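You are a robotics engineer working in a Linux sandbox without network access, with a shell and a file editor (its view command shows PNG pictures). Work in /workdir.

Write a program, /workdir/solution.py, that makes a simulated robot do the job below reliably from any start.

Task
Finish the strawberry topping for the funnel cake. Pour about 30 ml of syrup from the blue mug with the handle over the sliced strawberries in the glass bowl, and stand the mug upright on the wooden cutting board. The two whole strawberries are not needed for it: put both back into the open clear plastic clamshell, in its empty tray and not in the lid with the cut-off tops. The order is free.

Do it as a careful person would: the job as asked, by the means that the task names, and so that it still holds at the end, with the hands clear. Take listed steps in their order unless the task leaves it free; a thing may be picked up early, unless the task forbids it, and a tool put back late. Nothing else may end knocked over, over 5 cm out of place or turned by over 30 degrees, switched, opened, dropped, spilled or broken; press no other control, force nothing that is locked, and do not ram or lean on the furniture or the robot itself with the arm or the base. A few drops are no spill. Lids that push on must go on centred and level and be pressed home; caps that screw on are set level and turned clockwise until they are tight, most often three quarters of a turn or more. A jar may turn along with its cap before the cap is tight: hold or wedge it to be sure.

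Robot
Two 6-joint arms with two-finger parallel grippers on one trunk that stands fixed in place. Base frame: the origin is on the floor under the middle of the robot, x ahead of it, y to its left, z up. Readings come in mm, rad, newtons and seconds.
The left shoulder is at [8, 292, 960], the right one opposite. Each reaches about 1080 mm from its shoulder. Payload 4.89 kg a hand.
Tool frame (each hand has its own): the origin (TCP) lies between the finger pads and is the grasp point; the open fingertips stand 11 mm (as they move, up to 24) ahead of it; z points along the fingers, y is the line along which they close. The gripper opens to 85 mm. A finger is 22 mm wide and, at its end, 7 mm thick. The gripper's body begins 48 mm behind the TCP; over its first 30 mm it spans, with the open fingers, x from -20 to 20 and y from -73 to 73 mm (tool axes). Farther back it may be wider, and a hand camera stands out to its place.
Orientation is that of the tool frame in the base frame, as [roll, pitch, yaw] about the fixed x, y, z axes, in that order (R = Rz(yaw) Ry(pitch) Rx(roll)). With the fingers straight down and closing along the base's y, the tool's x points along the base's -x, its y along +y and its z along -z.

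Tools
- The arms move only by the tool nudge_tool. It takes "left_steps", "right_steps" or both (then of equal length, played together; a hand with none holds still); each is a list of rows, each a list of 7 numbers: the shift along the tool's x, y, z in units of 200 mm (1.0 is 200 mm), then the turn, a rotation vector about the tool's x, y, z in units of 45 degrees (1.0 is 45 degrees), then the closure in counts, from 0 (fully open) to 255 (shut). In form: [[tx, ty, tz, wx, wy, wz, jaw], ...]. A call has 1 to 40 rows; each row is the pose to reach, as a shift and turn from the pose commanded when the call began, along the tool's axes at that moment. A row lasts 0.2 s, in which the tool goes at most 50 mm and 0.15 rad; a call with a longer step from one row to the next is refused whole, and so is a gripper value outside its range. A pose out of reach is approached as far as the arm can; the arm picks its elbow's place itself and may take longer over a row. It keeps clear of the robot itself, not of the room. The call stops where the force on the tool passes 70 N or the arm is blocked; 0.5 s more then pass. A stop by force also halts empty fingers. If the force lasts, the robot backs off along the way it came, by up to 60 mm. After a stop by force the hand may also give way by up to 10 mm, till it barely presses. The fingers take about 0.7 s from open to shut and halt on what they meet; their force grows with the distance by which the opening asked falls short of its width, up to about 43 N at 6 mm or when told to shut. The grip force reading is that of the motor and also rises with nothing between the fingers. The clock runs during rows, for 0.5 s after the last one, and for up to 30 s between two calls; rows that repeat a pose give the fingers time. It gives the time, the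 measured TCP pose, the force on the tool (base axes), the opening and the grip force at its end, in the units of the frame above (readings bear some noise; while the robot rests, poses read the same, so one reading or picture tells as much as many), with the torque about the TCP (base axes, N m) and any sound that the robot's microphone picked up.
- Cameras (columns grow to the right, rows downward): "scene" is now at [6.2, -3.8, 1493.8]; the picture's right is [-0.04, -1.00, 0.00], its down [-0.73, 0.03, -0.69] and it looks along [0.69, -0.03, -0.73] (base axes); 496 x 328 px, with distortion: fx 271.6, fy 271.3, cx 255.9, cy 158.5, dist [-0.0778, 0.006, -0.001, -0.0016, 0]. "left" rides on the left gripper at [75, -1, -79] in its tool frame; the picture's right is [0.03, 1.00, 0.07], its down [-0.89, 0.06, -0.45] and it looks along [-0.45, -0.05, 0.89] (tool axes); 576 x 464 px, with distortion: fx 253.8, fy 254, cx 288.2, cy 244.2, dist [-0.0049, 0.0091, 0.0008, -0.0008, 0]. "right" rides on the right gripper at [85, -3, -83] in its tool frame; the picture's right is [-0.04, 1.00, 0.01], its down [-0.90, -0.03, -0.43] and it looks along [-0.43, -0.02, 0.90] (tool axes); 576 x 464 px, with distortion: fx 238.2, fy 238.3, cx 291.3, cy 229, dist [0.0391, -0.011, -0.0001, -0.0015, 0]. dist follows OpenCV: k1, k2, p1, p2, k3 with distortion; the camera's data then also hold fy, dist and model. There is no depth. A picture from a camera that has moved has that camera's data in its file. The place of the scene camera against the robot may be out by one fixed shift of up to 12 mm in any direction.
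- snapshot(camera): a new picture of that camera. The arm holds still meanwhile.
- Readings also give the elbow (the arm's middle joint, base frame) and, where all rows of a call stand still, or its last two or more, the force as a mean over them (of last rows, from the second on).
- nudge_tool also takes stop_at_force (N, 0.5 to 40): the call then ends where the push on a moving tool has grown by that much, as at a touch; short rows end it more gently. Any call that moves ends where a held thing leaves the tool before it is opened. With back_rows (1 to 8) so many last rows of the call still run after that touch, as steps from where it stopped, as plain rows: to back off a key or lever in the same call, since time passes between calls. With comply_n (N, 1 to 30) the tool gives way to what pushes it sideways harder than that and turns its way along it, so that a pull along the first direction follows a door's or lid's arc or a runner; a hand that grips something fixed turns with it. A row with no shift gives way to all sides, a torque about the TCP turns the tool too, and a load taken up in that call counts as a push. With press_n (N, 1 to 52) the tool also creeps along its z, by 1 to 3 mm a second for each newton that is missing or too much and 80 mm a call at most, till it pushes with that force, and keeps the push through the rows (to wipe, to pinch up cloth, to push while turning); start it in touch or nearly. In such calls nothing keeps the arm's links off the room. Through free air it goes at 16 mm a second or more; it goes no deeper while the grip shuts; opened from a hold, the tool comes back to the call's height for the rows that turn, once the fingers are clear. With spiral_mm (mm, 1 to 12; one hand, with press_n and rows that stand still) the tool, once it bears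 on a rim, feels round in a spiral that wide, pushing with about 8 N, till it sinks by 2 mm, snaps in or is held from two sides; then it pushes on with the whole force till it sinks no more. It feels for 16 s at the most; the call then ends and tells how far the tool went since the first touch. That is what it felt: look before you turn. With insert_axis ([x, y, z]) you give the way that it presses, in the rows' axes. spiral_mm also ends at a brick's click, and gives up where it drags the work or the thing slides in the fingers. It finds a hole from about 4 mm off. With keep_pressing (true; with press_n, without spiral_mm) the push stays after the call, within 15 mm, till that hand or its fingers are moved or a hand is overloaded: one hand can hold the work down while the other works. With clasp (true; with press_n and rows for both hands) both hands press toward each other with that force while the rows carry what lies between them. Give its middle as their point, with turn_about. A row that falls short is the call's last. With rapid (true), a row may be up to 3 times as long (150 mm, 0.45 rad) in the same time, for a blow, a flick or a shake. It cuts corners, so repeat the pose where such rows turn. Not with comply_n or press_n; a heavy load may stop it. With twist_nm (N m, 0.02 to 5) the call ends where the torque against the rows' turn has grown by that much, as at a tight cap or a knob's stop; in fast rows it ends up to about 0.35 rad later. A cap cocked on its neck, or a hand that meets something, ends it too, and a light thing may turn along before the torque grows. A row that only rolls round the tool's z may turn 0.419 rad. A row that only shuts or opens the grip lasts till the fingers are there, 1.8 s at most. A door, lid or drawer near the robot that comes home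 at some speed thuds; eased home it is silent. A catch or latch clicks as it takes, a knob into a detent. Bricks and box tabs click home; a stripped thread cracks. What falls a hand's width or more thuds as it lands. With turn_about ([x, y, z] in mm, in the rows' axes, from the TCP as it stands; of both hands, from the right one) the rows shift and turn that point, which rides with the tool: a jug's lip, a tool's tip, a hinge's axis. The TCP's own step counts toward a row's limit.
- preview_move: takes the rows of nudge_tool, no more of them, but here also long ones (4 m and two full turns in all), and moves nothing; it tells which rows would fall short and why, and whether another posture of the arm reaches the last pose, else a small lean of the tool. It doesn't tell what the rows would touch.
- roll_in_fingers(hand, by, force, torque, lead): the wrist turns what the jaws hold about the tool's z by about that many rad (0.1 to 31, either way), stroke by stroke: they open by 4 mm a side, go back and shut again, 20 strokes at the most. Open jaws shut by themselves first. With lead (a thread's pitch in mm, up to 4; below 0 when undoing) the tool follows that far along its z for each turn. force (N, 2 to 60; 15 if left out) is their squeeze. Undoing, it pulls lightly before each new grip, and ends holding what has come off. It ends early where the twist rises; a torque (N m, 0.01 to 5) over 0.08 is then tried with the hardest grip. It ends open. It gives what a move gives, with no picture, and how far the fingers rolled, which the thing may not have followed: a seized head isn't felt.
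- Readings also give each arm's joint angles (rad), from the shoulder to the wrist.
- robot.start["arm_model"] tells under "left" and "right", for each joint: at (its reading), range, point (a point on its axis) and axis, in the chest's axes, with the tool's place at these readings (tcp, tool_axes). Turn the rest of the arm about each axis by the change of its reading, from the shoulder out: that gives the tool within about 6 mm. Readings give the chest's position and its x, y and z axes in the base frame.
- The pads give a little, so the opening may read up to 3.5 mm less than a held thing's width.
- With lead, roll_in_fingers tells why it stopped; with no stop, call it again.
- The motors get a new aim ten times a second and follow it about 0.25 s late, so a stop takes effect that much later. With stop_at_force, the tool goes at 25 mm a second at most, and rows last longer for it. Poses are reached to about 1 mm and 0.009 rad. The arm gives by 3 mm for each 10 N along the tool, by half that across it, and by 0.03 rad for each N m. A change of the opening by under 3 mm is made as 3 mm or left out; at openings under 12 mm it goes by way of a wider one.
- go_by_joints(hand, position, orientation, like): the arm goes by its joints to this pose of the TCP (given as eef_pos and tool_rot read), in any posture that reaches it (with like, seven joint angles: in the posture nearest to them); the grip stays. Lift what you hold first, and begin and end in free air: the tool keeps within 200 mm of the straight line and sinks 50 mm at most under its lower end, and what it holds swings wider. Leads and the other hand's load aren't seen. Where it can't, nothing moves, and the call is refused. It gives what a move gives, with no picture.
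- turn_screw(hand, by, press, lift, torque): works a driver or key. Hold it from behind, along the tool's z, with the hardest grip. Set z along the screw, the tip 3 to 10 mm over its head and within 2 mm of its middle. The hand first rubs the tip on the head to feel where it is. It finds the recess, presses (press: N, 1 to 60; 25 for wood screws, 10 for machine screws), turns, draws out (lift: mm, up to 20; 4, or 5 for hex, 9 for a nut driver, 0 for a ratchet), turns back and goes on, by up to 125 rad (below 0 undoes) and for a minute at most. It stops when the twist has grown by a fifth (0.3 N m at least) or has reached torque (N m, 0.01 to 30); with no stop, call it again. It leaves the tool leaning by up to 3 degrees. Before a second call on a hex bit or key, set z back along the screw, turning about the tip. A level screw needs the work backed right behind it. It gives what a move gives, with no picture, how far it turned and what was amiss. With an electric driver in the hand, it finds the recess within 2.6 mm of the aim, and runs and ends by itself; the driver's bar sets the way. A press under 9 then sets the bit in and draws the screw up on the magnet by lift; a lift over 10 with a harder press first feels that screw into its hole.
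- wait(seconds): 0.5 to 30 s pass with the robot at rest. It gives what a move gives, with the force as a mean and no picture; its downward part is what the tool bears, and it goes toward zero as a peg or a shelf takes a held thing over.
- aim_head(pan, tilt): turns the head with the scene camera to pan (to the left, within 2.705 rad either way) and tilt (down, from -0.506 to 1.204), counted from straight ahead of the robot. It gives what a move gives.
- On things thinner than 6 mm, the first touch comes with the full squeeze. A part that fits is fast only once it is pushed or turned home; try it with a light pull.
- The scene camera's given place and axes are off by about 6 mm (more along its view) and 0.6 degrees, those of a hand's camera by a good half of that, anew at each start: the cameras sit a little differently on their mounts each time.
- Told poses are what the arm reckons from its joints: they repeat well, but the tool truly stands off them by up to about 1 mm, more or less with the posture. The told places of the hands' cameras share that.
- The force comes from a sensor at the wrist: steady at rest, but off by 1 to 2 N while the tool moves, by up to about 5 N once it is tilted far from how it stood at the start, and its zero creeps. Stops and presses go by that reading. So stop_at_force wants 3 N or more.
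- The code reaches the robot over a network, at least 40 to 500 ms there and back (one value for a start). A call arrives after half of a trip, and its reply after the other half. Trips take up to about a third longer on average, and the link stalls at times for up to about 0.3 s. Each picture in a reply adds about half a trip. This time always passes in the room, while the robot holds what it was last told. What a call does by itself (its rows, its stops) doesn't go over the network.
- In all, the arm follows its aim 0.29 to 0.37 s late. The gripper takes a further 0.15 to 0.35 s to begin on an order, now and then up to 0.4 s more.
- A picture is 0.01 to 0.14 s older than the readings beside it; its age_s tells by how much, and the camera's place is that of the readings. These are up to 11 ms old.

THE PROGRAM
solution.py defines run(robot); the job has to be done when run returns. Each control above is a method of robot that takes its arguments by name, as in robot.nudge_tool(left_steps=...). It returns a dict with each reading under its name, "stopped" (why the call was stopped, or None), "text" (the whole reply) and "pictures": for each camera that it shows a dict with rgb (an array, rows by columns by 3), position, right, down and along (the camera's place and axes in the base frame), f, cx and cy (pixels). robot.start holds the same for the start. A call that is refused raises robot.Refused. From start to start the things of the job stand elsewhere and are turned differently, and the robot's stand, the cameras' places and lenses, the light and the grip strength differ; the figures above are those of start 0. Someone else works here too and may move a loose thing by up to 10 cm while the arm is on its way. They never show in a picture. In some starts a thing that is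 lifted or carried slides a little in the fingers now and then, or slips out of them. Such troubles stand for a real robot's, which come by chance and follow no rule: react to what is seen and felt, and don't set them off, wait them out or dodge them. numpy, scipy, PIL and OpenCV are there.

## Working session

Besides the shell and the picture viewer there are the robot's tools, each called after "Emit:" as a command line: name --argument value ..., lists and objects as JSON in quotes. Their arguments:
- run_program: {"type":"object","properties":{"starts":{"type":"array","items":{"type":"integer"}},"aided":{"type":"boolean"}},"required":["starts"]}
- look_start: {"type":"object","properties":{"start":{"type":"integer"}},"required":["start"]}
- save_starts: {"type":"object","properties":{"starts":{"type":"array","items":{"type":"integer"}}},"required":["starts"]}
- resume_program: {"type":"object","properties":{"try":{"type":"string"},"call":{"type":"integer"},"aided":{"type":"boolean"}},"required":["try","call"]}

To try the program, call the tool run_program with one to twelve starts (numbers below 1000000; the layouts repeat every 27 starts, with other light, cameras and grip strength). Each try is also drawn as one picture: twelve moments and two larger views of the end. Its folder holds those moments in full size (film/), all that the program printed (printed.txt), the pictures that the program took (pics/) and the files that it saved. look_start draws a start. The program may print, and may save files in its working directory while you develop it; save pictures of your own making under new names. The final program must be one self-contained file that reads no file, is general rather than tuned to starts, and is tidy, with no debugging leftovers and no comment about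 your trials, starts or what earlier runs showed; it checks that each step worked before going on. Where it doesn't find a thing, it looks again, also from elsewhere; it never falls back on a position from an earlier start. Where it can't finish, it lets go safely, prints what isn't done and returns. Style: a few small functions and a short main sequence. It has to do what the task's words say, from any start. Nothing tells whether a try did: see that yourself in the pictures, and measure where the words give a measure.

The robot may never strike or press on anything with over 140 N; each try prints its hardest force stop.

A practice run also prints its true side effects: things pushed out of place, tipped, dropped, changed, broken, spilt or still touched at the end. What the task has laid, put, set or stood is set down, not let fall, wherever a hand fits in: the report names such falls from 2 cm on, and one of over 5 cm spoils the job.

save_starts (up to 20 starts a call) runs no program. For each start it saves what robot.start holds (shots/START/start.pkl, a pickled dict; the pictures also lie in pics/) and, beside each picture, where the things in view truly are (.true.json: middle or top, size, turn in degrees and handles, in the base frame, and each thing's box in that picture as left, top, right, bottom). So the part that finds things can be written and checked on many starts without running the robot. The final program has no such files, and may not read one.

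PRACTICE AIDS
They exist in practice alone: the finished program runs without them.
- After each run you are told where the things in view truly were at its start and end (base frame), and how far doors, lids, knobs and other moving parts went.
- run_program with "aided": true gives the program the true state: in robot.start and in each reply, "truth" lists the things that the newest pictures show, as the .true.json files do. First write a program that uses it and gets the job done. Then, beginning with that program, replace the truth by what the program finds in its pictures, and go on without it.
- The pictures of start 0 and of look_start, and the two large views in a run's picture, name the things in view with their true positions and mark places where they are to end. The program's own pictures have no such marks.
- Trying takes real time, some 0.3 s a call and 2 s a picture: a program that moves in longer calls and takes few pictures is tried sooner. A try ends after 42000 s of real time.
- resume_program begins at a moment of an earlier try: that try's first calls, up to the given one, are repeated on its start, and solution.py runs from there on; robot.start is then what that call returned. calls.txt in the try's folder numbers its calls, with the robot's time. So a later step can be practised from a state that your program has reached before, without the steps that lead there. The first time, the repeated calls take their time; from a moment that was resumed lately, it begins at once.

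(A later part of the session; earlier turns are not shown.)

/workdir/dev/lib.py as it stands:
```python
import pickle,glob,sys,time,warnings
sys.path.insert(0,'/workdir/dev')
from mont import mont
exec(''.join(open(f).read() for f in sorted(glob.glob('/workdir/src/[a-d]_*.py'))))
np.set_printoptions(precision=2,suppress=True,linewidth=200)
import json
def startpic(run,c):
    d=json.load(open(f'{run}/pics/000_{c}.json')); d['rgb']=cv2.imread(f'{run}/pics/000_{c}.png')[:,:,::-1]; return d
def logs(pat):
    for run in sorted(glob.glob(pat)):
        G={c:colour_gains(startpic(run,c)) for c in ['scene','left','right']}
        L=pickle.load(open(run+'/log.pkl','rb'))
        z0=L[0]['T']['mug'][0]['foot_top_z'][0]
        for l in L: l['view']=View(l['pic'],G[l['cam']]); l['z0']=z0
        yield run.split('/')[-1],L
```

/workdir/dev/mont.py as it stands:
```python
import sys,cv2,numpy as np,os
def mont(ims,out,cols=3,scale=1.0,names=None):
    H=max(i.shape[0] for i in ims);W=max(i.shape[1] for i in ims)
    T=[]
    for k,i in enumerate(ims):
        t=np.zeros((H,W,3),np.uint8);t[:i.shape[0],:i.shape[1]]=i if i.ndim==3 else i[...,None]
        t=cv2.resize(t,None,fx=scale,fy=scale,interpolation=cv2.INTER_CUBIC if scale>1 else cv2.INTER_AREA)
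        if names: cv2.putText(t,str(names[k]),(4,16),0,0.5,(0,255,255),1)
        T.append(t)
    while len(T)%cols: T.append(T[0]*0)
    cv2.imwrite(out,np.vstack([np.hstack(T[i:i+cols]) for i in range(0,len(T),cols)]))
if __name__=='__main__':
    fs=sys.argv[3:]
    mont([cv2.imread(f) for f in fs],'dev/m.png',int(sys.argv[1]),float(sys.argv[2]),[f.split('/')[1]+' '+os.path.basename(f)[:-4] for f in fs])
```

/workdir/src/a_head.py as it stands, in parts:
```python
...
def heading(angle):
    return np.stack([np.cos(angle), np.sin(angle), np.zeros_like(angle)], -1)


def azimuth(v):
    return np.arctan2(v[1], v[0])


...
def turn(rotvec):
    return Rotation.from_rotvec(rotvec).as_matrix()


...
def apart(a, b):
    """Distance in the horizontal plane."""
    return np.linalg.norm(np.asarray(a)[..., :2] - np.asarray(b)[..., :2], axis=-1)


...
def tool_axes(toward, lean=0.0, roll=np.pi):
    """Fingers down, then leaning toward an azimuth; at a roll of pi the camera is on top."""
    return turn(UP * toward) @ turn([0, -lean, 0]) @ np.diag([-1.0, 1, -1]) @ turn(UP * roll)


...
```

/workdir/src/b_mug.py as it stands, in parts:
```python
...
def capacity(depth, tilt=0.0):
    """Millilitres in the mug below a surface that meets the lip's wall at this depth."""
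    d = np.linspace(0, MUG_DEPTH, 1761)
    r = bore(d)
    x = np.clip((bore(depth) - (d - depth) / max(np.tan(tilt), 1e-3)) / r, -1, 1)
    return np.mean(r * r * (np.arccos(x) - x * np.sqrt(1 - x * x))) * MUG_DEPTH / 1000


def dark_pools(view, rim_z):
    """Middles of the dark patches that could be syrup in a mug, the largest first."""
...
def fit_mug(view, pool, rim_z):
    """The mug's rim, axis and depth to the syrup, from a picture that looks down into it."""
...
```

View /workdir/dev/m.png

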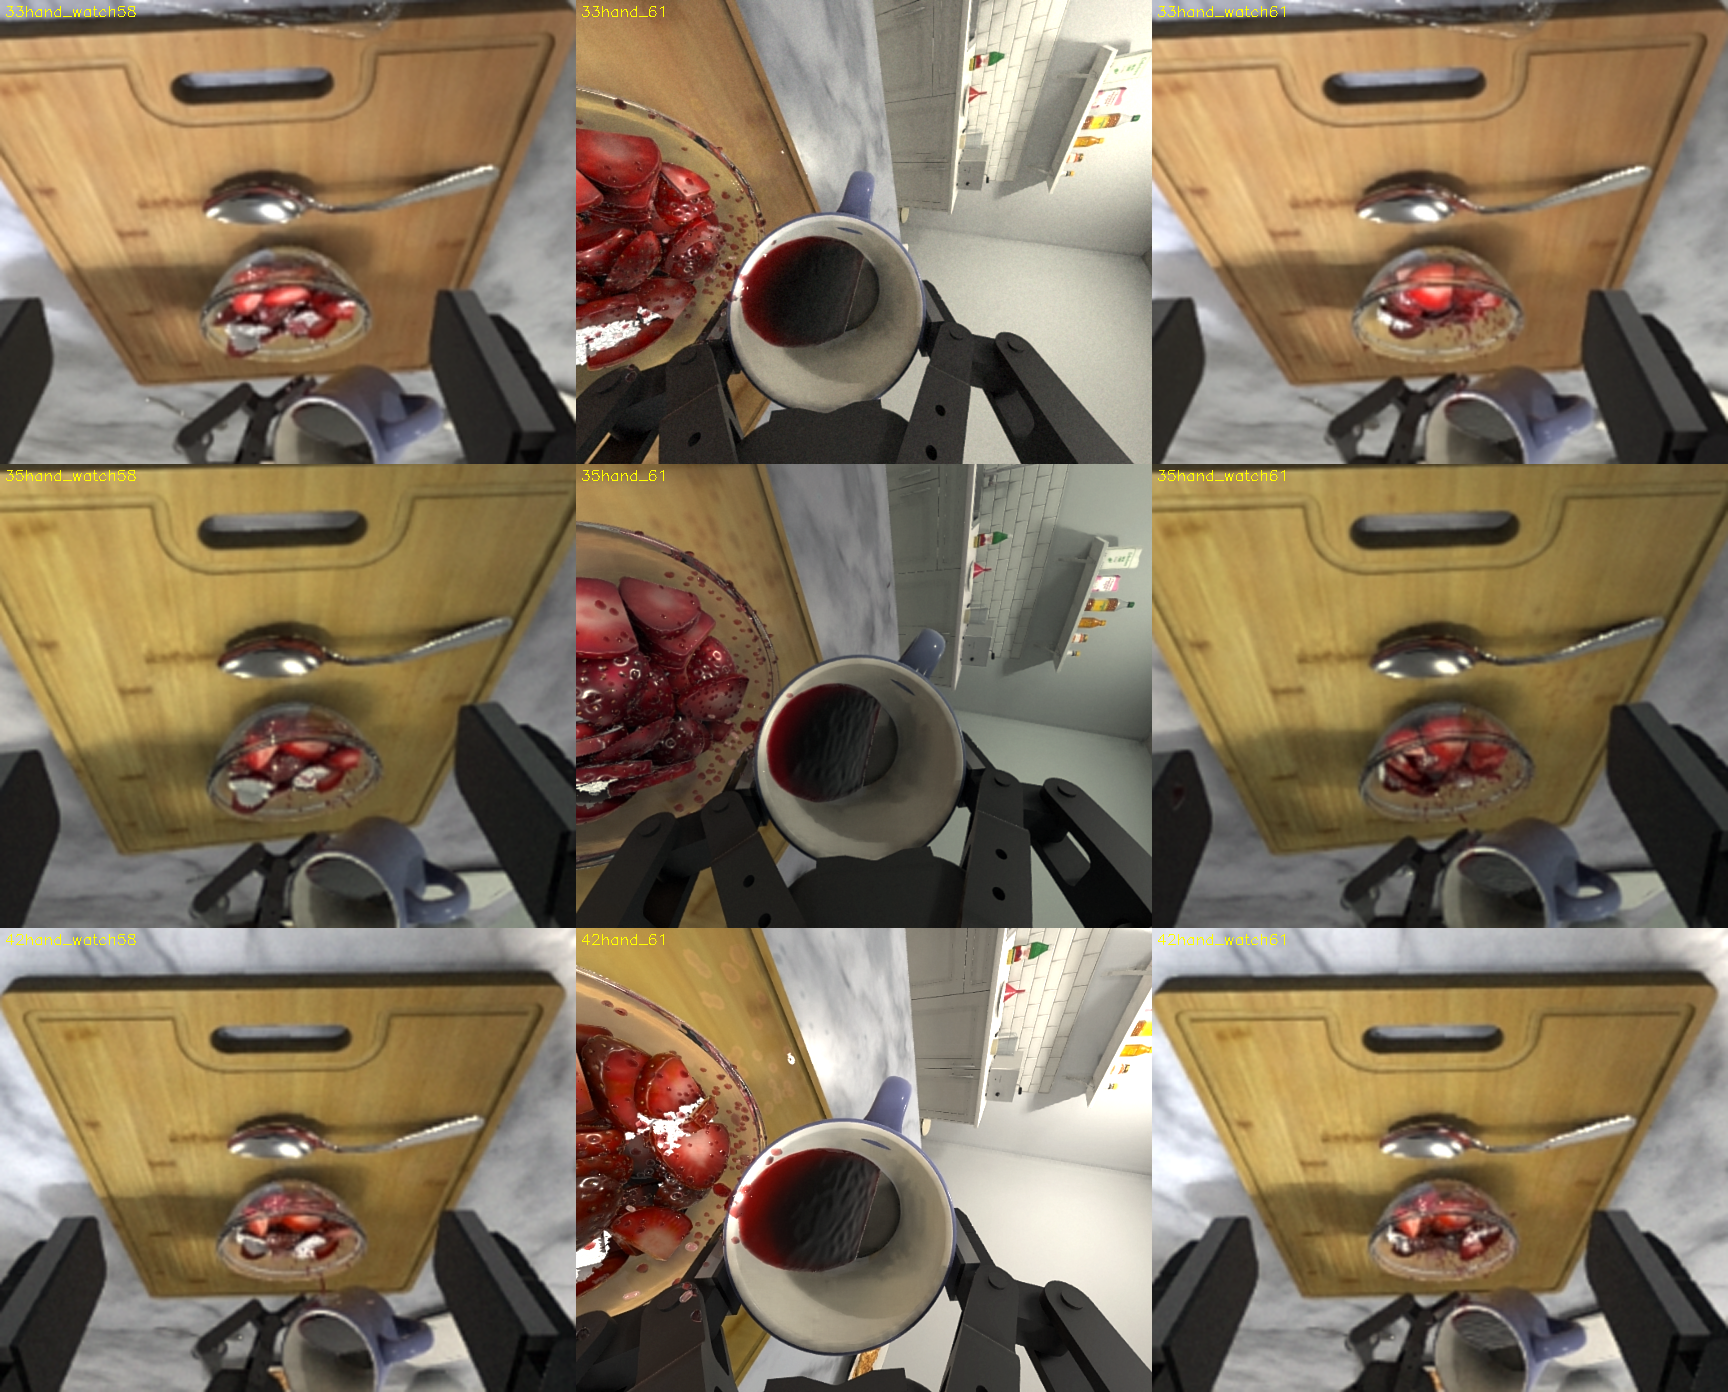

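```bash
cd /workdir && cat > dev/t8.py <<'E'
from lib import *
for run,L in logs('runs/010*'):
    o=[]
    for l in L:
        if l['tag'] not in ('hand_g','hand_0','hand_0b','hand_0c'): continue
        v=l['view']; top=l['p']+24*UP
        P=sorted(dark_pools(v,top[2]),key=lambda p:apart(p,top))
        m=fit_mug(v,P[0],top[2]) if P else None
        if m is None: continue
        F=turn(UP*azimuth(l['R'][:,2]))
        o.append(f"| {((m.top-l['p'])@F).round(1)} {np.degrees(m.axis@F)[:2].round(1)} {m.depth:.1f}")
    print(run[-2:],*o)
for t in range(48,72,2): print(t, round(capacity(0,np.radians(t)),1), round(MUG_DEPTH-capacity(0,np.radians(t))/3.87,1))
# clearances
pts=np.array([[x,y,z] for x,y0,z in [(11,50,13),(14,55,-25),(20,73,-48),(20,73,-78),(38,40,-100),(40,40,-150),(55,55,-242)] for x in (x,-x) for y in (y0,-y0)],float)
for phi in (30,40,45,55):
  for t in (55,62,70):
    u=heading(np.radians(phi)); Q=turn(np.cross(UP,u)*np.radians(t)); R=Q@tool_axes(0.,np.radians(35))
    lip=-15*u+UP*(12+48/np.tan(np.radians(t)))
    p=lip+Q@(-39*u+[-2,0,-24]); w=p+pts@R.T
    print(phi,t,'lip',lip[2].round(),'low',w[:,2].reshape(-1,4).min(1).round(),'elev',np.degrees(np.arcsin(-R[2,2])).round(),'az',np.degrees(azimuth(R[:,2])).round(),'wrist',(p-242*R[:,2]).round(),'cam',(p+R@[85,0,-83]).round())
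E
python3 dev/t8.py
```

```text
30 | [ 2.8 -4.5 31.2] [-0.5 -0.3] 57.6 | [ 3.  -4.7 30.7] [-0.  -0.2] 57.2 | [ 2.9 -4.1 30.8] [0.  0.3] 57.5 | [ 3.1 -4.6 31. ] [-0.  -0.2] 58.8
33 | [-0.2  3.4 26.2] [-0.1 -1.1] 53.7 | [ 0.3  3.1 24.6] [ 0.3 -0.8] 53.4 | [ 0.2  3.3 24.7] [ 0.4 -0.6] 54.8 | [ 0.5  3.3 24.6] [ 0.9 -0.3] 58.8
34 | [ 5.4 -0.4 17.8] [0.1 0.1] 51.0 | [ 5.3 -0.9 18.2] [ 0.3 -0.3] 51.6 | [ 5.4 -0.5 17.9] [ 0.4 -0.3] 53.8 | [ 5.5 -0.3 17.5] [ 0.3 -0.1] 58.7
35 | [ 5.1 -1.3 25. ] [ 0.  -0.2] 52.3 | [ 4.9 -1.4 25.1] [ 0.  -0.1] 52.5 | [ 4.9 -1.1 24.9] [-0.2  0.2] 54.6 | [ 5.2 -1.7 24.8] [ 0.1 -0.3] 59.5
36 | [ 3.5 -2.2 25.9] [-0.3 -0.6] 50.9 | [ 3.9 -2.1 25.5] [ 0.2 -0.5] 51.1 | [ 3.9 -2.3 25.8] [ 0.3 -0.1] 53.8 | [ 3.6 -2.1 25.9] [ 0.4 -0.4] 58.8
37 | [ 6.4 -1.  13.1] [-0.1 -0.3] 55.8 | [ 6.2 -1.1 12.8] [-0.2 -0.3] 55.7 | [ 6.3 -0.9 12.9] [ 0.3 -0. ] 56.1 | [ 6.4 -1.4 12.9] [0.2 0.1] 58.6
38 | [ 1.2  2.1 21.6] [ 0.4 -0.3] 59.9 | [ 1.6  1.4 22. ] [ 0.5 -0.4] 60.0 | [ 1.5  1.9 21.6] [ 0.3 -0.2] 60.2 | [ 1.5  1.8 21.8] [ 0.5 -0.1] 60.2
39 | [ 6.8 -0.4 24. ] [-0.1  0.2] 51.8 | [ 6.6 -0.2 23.8] [-0.   0.4] 51.9 | [ 6.8 -0.4 23.9] [-0.2  0.7] 54.4 | [ 7.3 -0.6 23.6] [0.3 0.1] 59.0
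40 | [ 6.3 -1.4 19.6] [-0.3 -0.2] 50.2 | [ 6.1 -1.8 19.3] [-0.7  0. ] 49.9 | [ 6.3 -1.4 19.5] [-0.4  0.2] 54.2 | [ 6.5 -1.6 19.3] [-0.5  0.5] 58.6
41 | [ 2.8 -3.5 24.7] [-0.2 -0.5] 59.4 | [ 2.8 -3.2 24.7] [-0.3  0. ] 59.2 | [ 2.9 -3.4 24.8] [0.3 0.3] 59.6 | [ 2.9 -3.8 24.8] [ 0.1 -0.2] 60.5
42 | [ 0.4  0.2 32. ] [-0.  -0.3] 49.3 | [ 3.2  0.3 28.9] [2.3 0.5] 49.3 | [ 3.5  0.5 28.5] [2.9 0.7] 55.9 | [ 3.7  0.7 28.8] [2.9 0.5] 60.8
43 | [ 1.1  1.1 26.4] [ 0.6 -0.5] 54.3
48 189.7 39.0
50 178.7 41.8
52 166.7 44.9
54 154.2 48.2
56 141.7 51.4
58 129.3 54.6
60 117.3 57.7
62 105.7 60.7
64 94.5 63.6
66 83.8 66.3
68 73.6 69.0
70 63.8 71.5
30 55 lip 46.0 low [ 31.  61.  72.  99. 127. 170. 241.] elev 61.0 az -113.0 wrist [ -5.  79. 277.] cam [ 47.  16. 117.]
30 62 lip 38.0 low [ 26.  54.  62.  87. 113. 154. 218.] elev 55.0 az -120.0 wrist [ 20.  93. 261.] cam [ 54.  20. 100.]
30 70 lip 29.0 low [ 21.  46.  52.  74.  98. 134. 189.] elev 48.0 az -124.0 wrist [ 46. 108. 240.] cam [61. 24. 82.]
40 55 lip 46.0 low [ 26.  54.  63.  88. 120. 161. 227.] elev 56.0 az -99.0 wrist [-25.  97. 266.] cam [ 45.  21. 118.]
40 62 lip 38.0 low [ 20.  46.  52.  75. 106. 144. 202.] elev 51.0 az -105.0 wrist [ -5. 114. 249.] cam [ 51.  26. 102.]
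40 70 lip 29.0 low [ 16.  38.  41.  61.  90. 123. 172.] elev 44.0 az -109.0 wrist [ 17. 133. 227.] cam [57. 31. 83.]
45 55 lip 46.0 low [ 24.  51.  58.  82. 116. 156. 219.] elev 53.0 az -92.0 wrist [-36. 105. 259.] cam [ 43.  23. 119.]
45 62 lip 38.0 low [ 18.  43.  47.  69. 102. 139. 194.] elev 48.0 az -98.0 wrist [-18. 123. 242.] cam [ 49.  29. 103.]
45 70 lip 29.0 low [ 14.  34.  36.  55.  86. 118. 164.] elev 41.0 az -102.0 wrist [  1. 142. 219.] cam [55. 35. 85.]
55 55 lip 46.0 low [ 21.  46.  50.  72. 110. 147. 204.] elev 48.0 az -81.0 wrist [-61. 115. 244.] cam [ 39.  28. 121.]
55 62 lip 38.0 low [ 15.  37.  38.  59.  95. 128. 177.] elev 42.0 az -85.0 wrist [-47. 134. 225.] cam [ 44.  35. 105.]
55 70 lip 29.0 low [ 10.  28.  26.  44.  78. 107. 146.] elev 36.0 az -89.0 wrist [-33. 154. 202.] cam [49. 42. 87.]
```

```bash
cd /workdir && cat > dev/ik.py <<'E'
from lib import *
M=pickle.load(open('/workdir/shots/0/start.pkl','rb'))['arm_model']
def fk(side,q):
    m=M[side];R=np.eye(3);t=np.zeros(3)
    for a,p,d in zip(m['axis'],m['point'],np.array(q)-m['at']):
        Q=turn(np.array(a)*d); t=t+R@(p-Q@p); R=R@Q
    return R@m['tcp']+t+[0,0,960], R@np.array(m['tool_axes']).T
def ik(side,p,R,q):
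    def f(q):
        a,B=fk(side,q); return np.r_[a-p,300*Rotation.from_matrix(R.T@B).as_rotvec(),q[2]]
    s=least_squares(f,q); return s.x,np.linalg.norm(s.fun)
if __name__=='__main__':
  for bowl in ([909,-23],[888,-92],[909,-244],[757,-244],[757,-23]):
    bowl=np.array([*bowl,977.]); az=azimuth(bowl-[60,-420,0])
    for h in (45,60,75,90):
        psi=az+np.radians(h);u=heading(psi+np.radians(40));spot=bowl+[-100,-130,0];o=[]
        for t in np.radians([0.1,15,30,45,55,70]):
            Q=turn(np.cross(UP,u)*t);R=Q@tool_axes(psi,np.radians(35));k=min(t/np.radians(45),1)
            lip=(1-k)*(spot+39*u)+k*(bowl-15*u)+UP*(14+min(95*np.cos(t),48/np.tan(t)))
            q,e=ik('right',lip+Q@(-39*u-24*UP),R,[0,.5,0,1.3,2.2,1.3,2.0])
            o.append(f"{q[3]:.2f},{q[4]:.1f},{q[5]:.1f},{q[6]:.1f}"+(f"!{e:.0f}" if e>1 else ''))
        print(bowl[:2],h,*o,sep='  ')
E
python3 dev/ik.py; python3 - <<'E'
import json,numpy as np
r=[]
for s in range(17):
  for c in ['scene','left','right']:
    T=[t for t in json.load(open(f'/workdir/shots/{s}/pics/000_{c}.true.json'))['things'] if 'bowl' in t['name'] and 'centre' in t]
    if T: r.append((s,round(np.linalg.norm(np.array(T[0]['centre'][:2])-[60,-420]))));break
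print(r)
E
```

```text
[909. -23.]  45  1.24,2.0,1.0,2.0  1.03,2.0,1.3,2.0  0.78,1.9,1.5,2.0  0.49,1.9,1.8,2.0  0.51,1.9,2.0,2.0  0.52,2.0,2.3,1.9
[909. -23.]  60  1.08,1.8,1.0,1.7  0.90,1.8,1.2,1.7  0.70,1.9,1.4,1.8  0.49,1.9,1.7,1.7  0.60,2.1,1.9,1.7  0.70,2.3,2.1,1.6
[909. -23.]  75  0.86,1.5,1.0,1.4  0.72,1.6,1.1,1.4  0.57,1.8,1.3,1.5  0.43,1.9,1.6,1.5  0.63,2.2,1.7,1.4  0.80,2.5,1.9,1.4
[909. -23.]  90  0.56,1.2,1.0,1.1  0.45,1.4,1.1,1.2  0.33,1.6,1.3,1.2  0.26,1.8,1.4,1.2  0.60,2.2,1.6,1.2  0.85,2.6,1.7,1.1
[888. -92.]  45  1.38,2.0,1.0,1.9  1.20,2.1,1.3,2.0  1.01,2.0,1.5,2.0  0.83,2.0,1.8,2.0  0.84,2.1,2.0,2.0  0.85,2.2,2.3,1.9
[888. -92.]  60  1.23,1.8,1.0,1.6  1.10,1.9,1.2,1.7  0.95,2.0,1.4,1.7  0.83,2.1,1.7,1.7  0.90,2.2,1.9,1.7  0.98,2.5,2.1,1.6
[888. -92.]  75  1.04,1.5,1.0,1.3  0.95,1.7,1.1,1.4  0.86,1.9,1.3,1.5  0.79,2.1,1.6,1.5  0.92,2.3,1.7,1.4  1.05,2.6,1.9,1.3
[888. -92.]  90  0.81,1.2,1.0,1.0  0.76,1.5,1.1,1.1  0.72,1.8,1.3,1.2  0.71,2.1,1.4,1.2  0.90,2.3,1.5,1.2  1.09,2.7,1.7,1.1
[ 909. -244.]  45  1.38,2.0,1.0,1.9  1.24,2.1,1.3,2.0  1.09,2.1,1.5,2.0  0.96,2.1,1.8,2.0  0.97,2.2,2.0,2.0  0.98,2.3,2.3,1.9
[ 909. -244.]  60  1.22,1.8,1.0,1.6  1.13,1.9,1.2,1.7  1.03,2.0,1.4,1.7  0.96,2.2,1.7,1.7  1.02,2.3,1.9,1.7  1.09,2.5,2.1,1.6
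[ 909. -244.]  75  1.03,1.5,1.0,1.3  0.99,1.7,1.1,1.4  0.94,1.9,1.3,1.5  0.92,2.2,1.6,1.5  1.04,2.4,1.7,1.4  1.16,2.7,1.9,1.3
[ 909. -244.]  90  0.80,1.2,1.0,1.0  0.81,1.5,1.1,1.1  0.82,1.8,1.3,1.2  0.86,2.1,1.4,1.2  1.02,2.4,1.5,1.2  1.20,2.7,1.7,1.1
[ 757. -244.]  45  1.81,2.0,1.0,1.7  1.72,2.2,1.2,1.9  1.62,2.2,1.5,1.9  1.54,2.3,1.8,2.0  1.55,2.4,2.0,1.9  1.57,2.5,2.3,1.9
[ 757. -244.]  60  1.68,1.8,1.0,1.4  1.63,2.0,1.2,1.6  1.57,2.2,1.4,1.7  1.54,2.4,1.7,1.7  1.59,2.5,1.8,1.7  1.65,2.7,2.1,1.6
[ 757. -244.]  75  1.54,1.6,1.0,1.1  1.53,1.8,1.1,1.3  1.51,2.1,1.3,1.4  1.52,2.4,1.5,1.4  1.60,2.6,1.7,1.4  1.70,2.9,1.9,1.3
[ 757. -244.]  90  1.39,1.4,1.1,0.9  1.41,1.7,1.1,1.0  1.43,2.0,1.3,1.1  1.48,2.3,1.4,1.2  1.59,2.6,1.5,1.1  1.73,3.0,1.7,1.1
[757. -23.]  45  1.69,2.1,1.0,1.9  1.54,2.2,1.3,2.0  1.38,2.2,1.5,2.0  1.24,2.2,1.8,2.0  1.26,2.3,2.0,2.0  1.27,2.4,2.3,1.9
[757. -23.]  60  1.57,1.8,1.0,1.6  1.45,2.0,1.2,1.7  1.33,2.1,1.4,1.7  1.24,2.3,1.7,1.7  1.30,2.4,1.9,1.7  1.36,2.6,2.1,1.6
[757. -23.]  75  1.42,1.6,1.0,1.3  1.34,1.8,1.1,1.4  1.26,2.0,1.3,1.4  1.22,2.3,1.6,1.5  1.31,2.5,1.7,1.4  1.42,2.8,1.9,1.3
[757. -23.]  90  1.25,1.4,1.0,1.0  1.21,1.7,1.1,1.1  1.17,1.9,1.3,1.2  1.17,2.2,1.4,1.2  1.30,2.5,1.5,1.2  1.45,2.8,1.7,1.1
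[(0, 891), (1, 877), (2, 768), (3, 774), (4, 779), (5, 786), (6, 856), (7, 876), (8, 854), (9, 780), (10, 937), (11, 847), (12, 852), (13, 839), (14, 768), (15, 796), (16, 908)]
```

Emit:
run_program --starts '[30,43]' --aided true

```text
start 30: the program ran to its end; ended at 395 s after 215 calls; force stops 0; side effects: spilled 16 ml or g; something was spilt; picture: runs/011_start30/film.png
truly, at the start (base frame, mm): mug middle [446.0, -458.0, 950.0], turned -139.0 degrees; glass bowl middle [772.0, -117.0, 946.0], turned -95.0 degrees; cutting board top [683.0, -138.0, 920.0], turned -95.0 degrees; strawberry middle [494.0, 22.0, 915.0], turned -95.0 degrees; strawberry clamshell middle [1097.0, 326.0, 921.0], turned -50.0 degrees; strawberry middle [574.0, 364.0, 923.0], turned 0.0 degrees
truly, at the end (base frame, mm): mug middle [702.0, -278.0, 968.0], turned -111.0 degrees; glass bowl middle [771.0, -116.0, 946.0], turned -94.0 degrees; cutting board top [683.0, -138.0, 920.0], turned -95.0 degrees; strawberry middle [1150.0, 334.0, 917.0], turned 77.0 degrees; strawberry clamshell middle [1097.0, 326.0, 921.0], turned -50.0 degrees; strawberry middle [574.0, 364.0, 923.0], turned 0.0 degrees; teaspoon middle [592.0, -481.0, 909.0], turned 22.0 degrees
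truly, parts that move: top utensil unit drawer slides from 0 (shut) to 475 (open) mm: 0 at the start, 0 to 0 on the way, 0 at the end; second utensil unit drawer slides from 0 (shut) to 475 (open) mm: 0 at the start, 0 to 0 on the way, 0 at the end; scraps tub lid turns from 0 (shut) to 108 (open) degrees: -0 at the start, -0 to -0 on the way, -0 at the end; clamshell lid turns from 0 (shut) to 180 (open) degrees: 180 at the start, 180 to 180 on the way, 180 at the end; scraps tub handle turns from -138 (shut) to 138 (open) degrees: -138 at the start, -138 to -138 on the way, -138 at the end
Poured 62 ml; the mug stands on the board.
Trouble: a finger met something beside the strawberry
Trouble: a finger met something beside the strawberry
Trouble: a finger met something beside the strawberry
Trouble: a finger met something beside the strawberry
Trouble: a finger met something beside the strawberry
Trouble: a finger met something beside the strawberry
Not done: put both whole strawberries into the clamshell's tray

start 43: the program ran to its end; ended at 270 s after 158 calls; force stops 0; side effects: none; picture: runs/011_start43/film.png
truly, at the start (base frame, mm): mug middle [637.0, -161.0, 945.0], turned -55.0 degrees; glass bowl middle [898.0, -70.0, 940.0], turned -84.0 degrees; cutting board top [815.0, -108.0, 915.0], turned -84.0 degrees; strawberry middle [599.0, 15.0, 910.0], turned -84.0 degrees; strawberry clamshell middle [979.0, 404.0, 916.0], turned 139.0 degrees; strawberry middle [791.0, 231.0, 918.0], turned -3.0 degrees; strawberry top middle [819.0, 455.0, 908.0], turned 118.0 degrees; strawberry top middle [840.0, 471.0, 920.0], turned 103.0 degrees; strawberry top middle [865.0, 418.0, 908.0], turned 119.0 degrees
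truly, at the end (base frame, mm): mug middle [830.0, -231.0, 963.0], turned -64.0 degrees; glass bowl middle [898.0, -70.0, 940.0], turned -84.0 degrees; cutting board top [815.0, -108.0, 915.0], turned -84.0 degrees; strawberry middle [998.0, 425.0, 913.0], turned 87.0 degrees; strawberry clamshell middle [978.0, 404.0, 916.0], turned 139.0 degrees; strawberry middle [929.0, 393.0, 912.0], turned -155.0 degrees
truly, parts that move: clamshell lid turns from 0 (shut) to 180 (open) degrees: 178.9 at the start, 178.3 to 178.9 on the way, 178.9 at the end; top cutlery unit drawer slides from 0 (shut) to 475 (open) mm: 0 at the start, 0 to 0 on the way, 0 at the end; scraps tub lid turns from 0 (shut) to 108 (open) degrees: -0 at the start, -0 to -0 on the way, -0 at the end
Poured 29 ml; the mug stands on the board.
Both strawberries lie in the tray.
```

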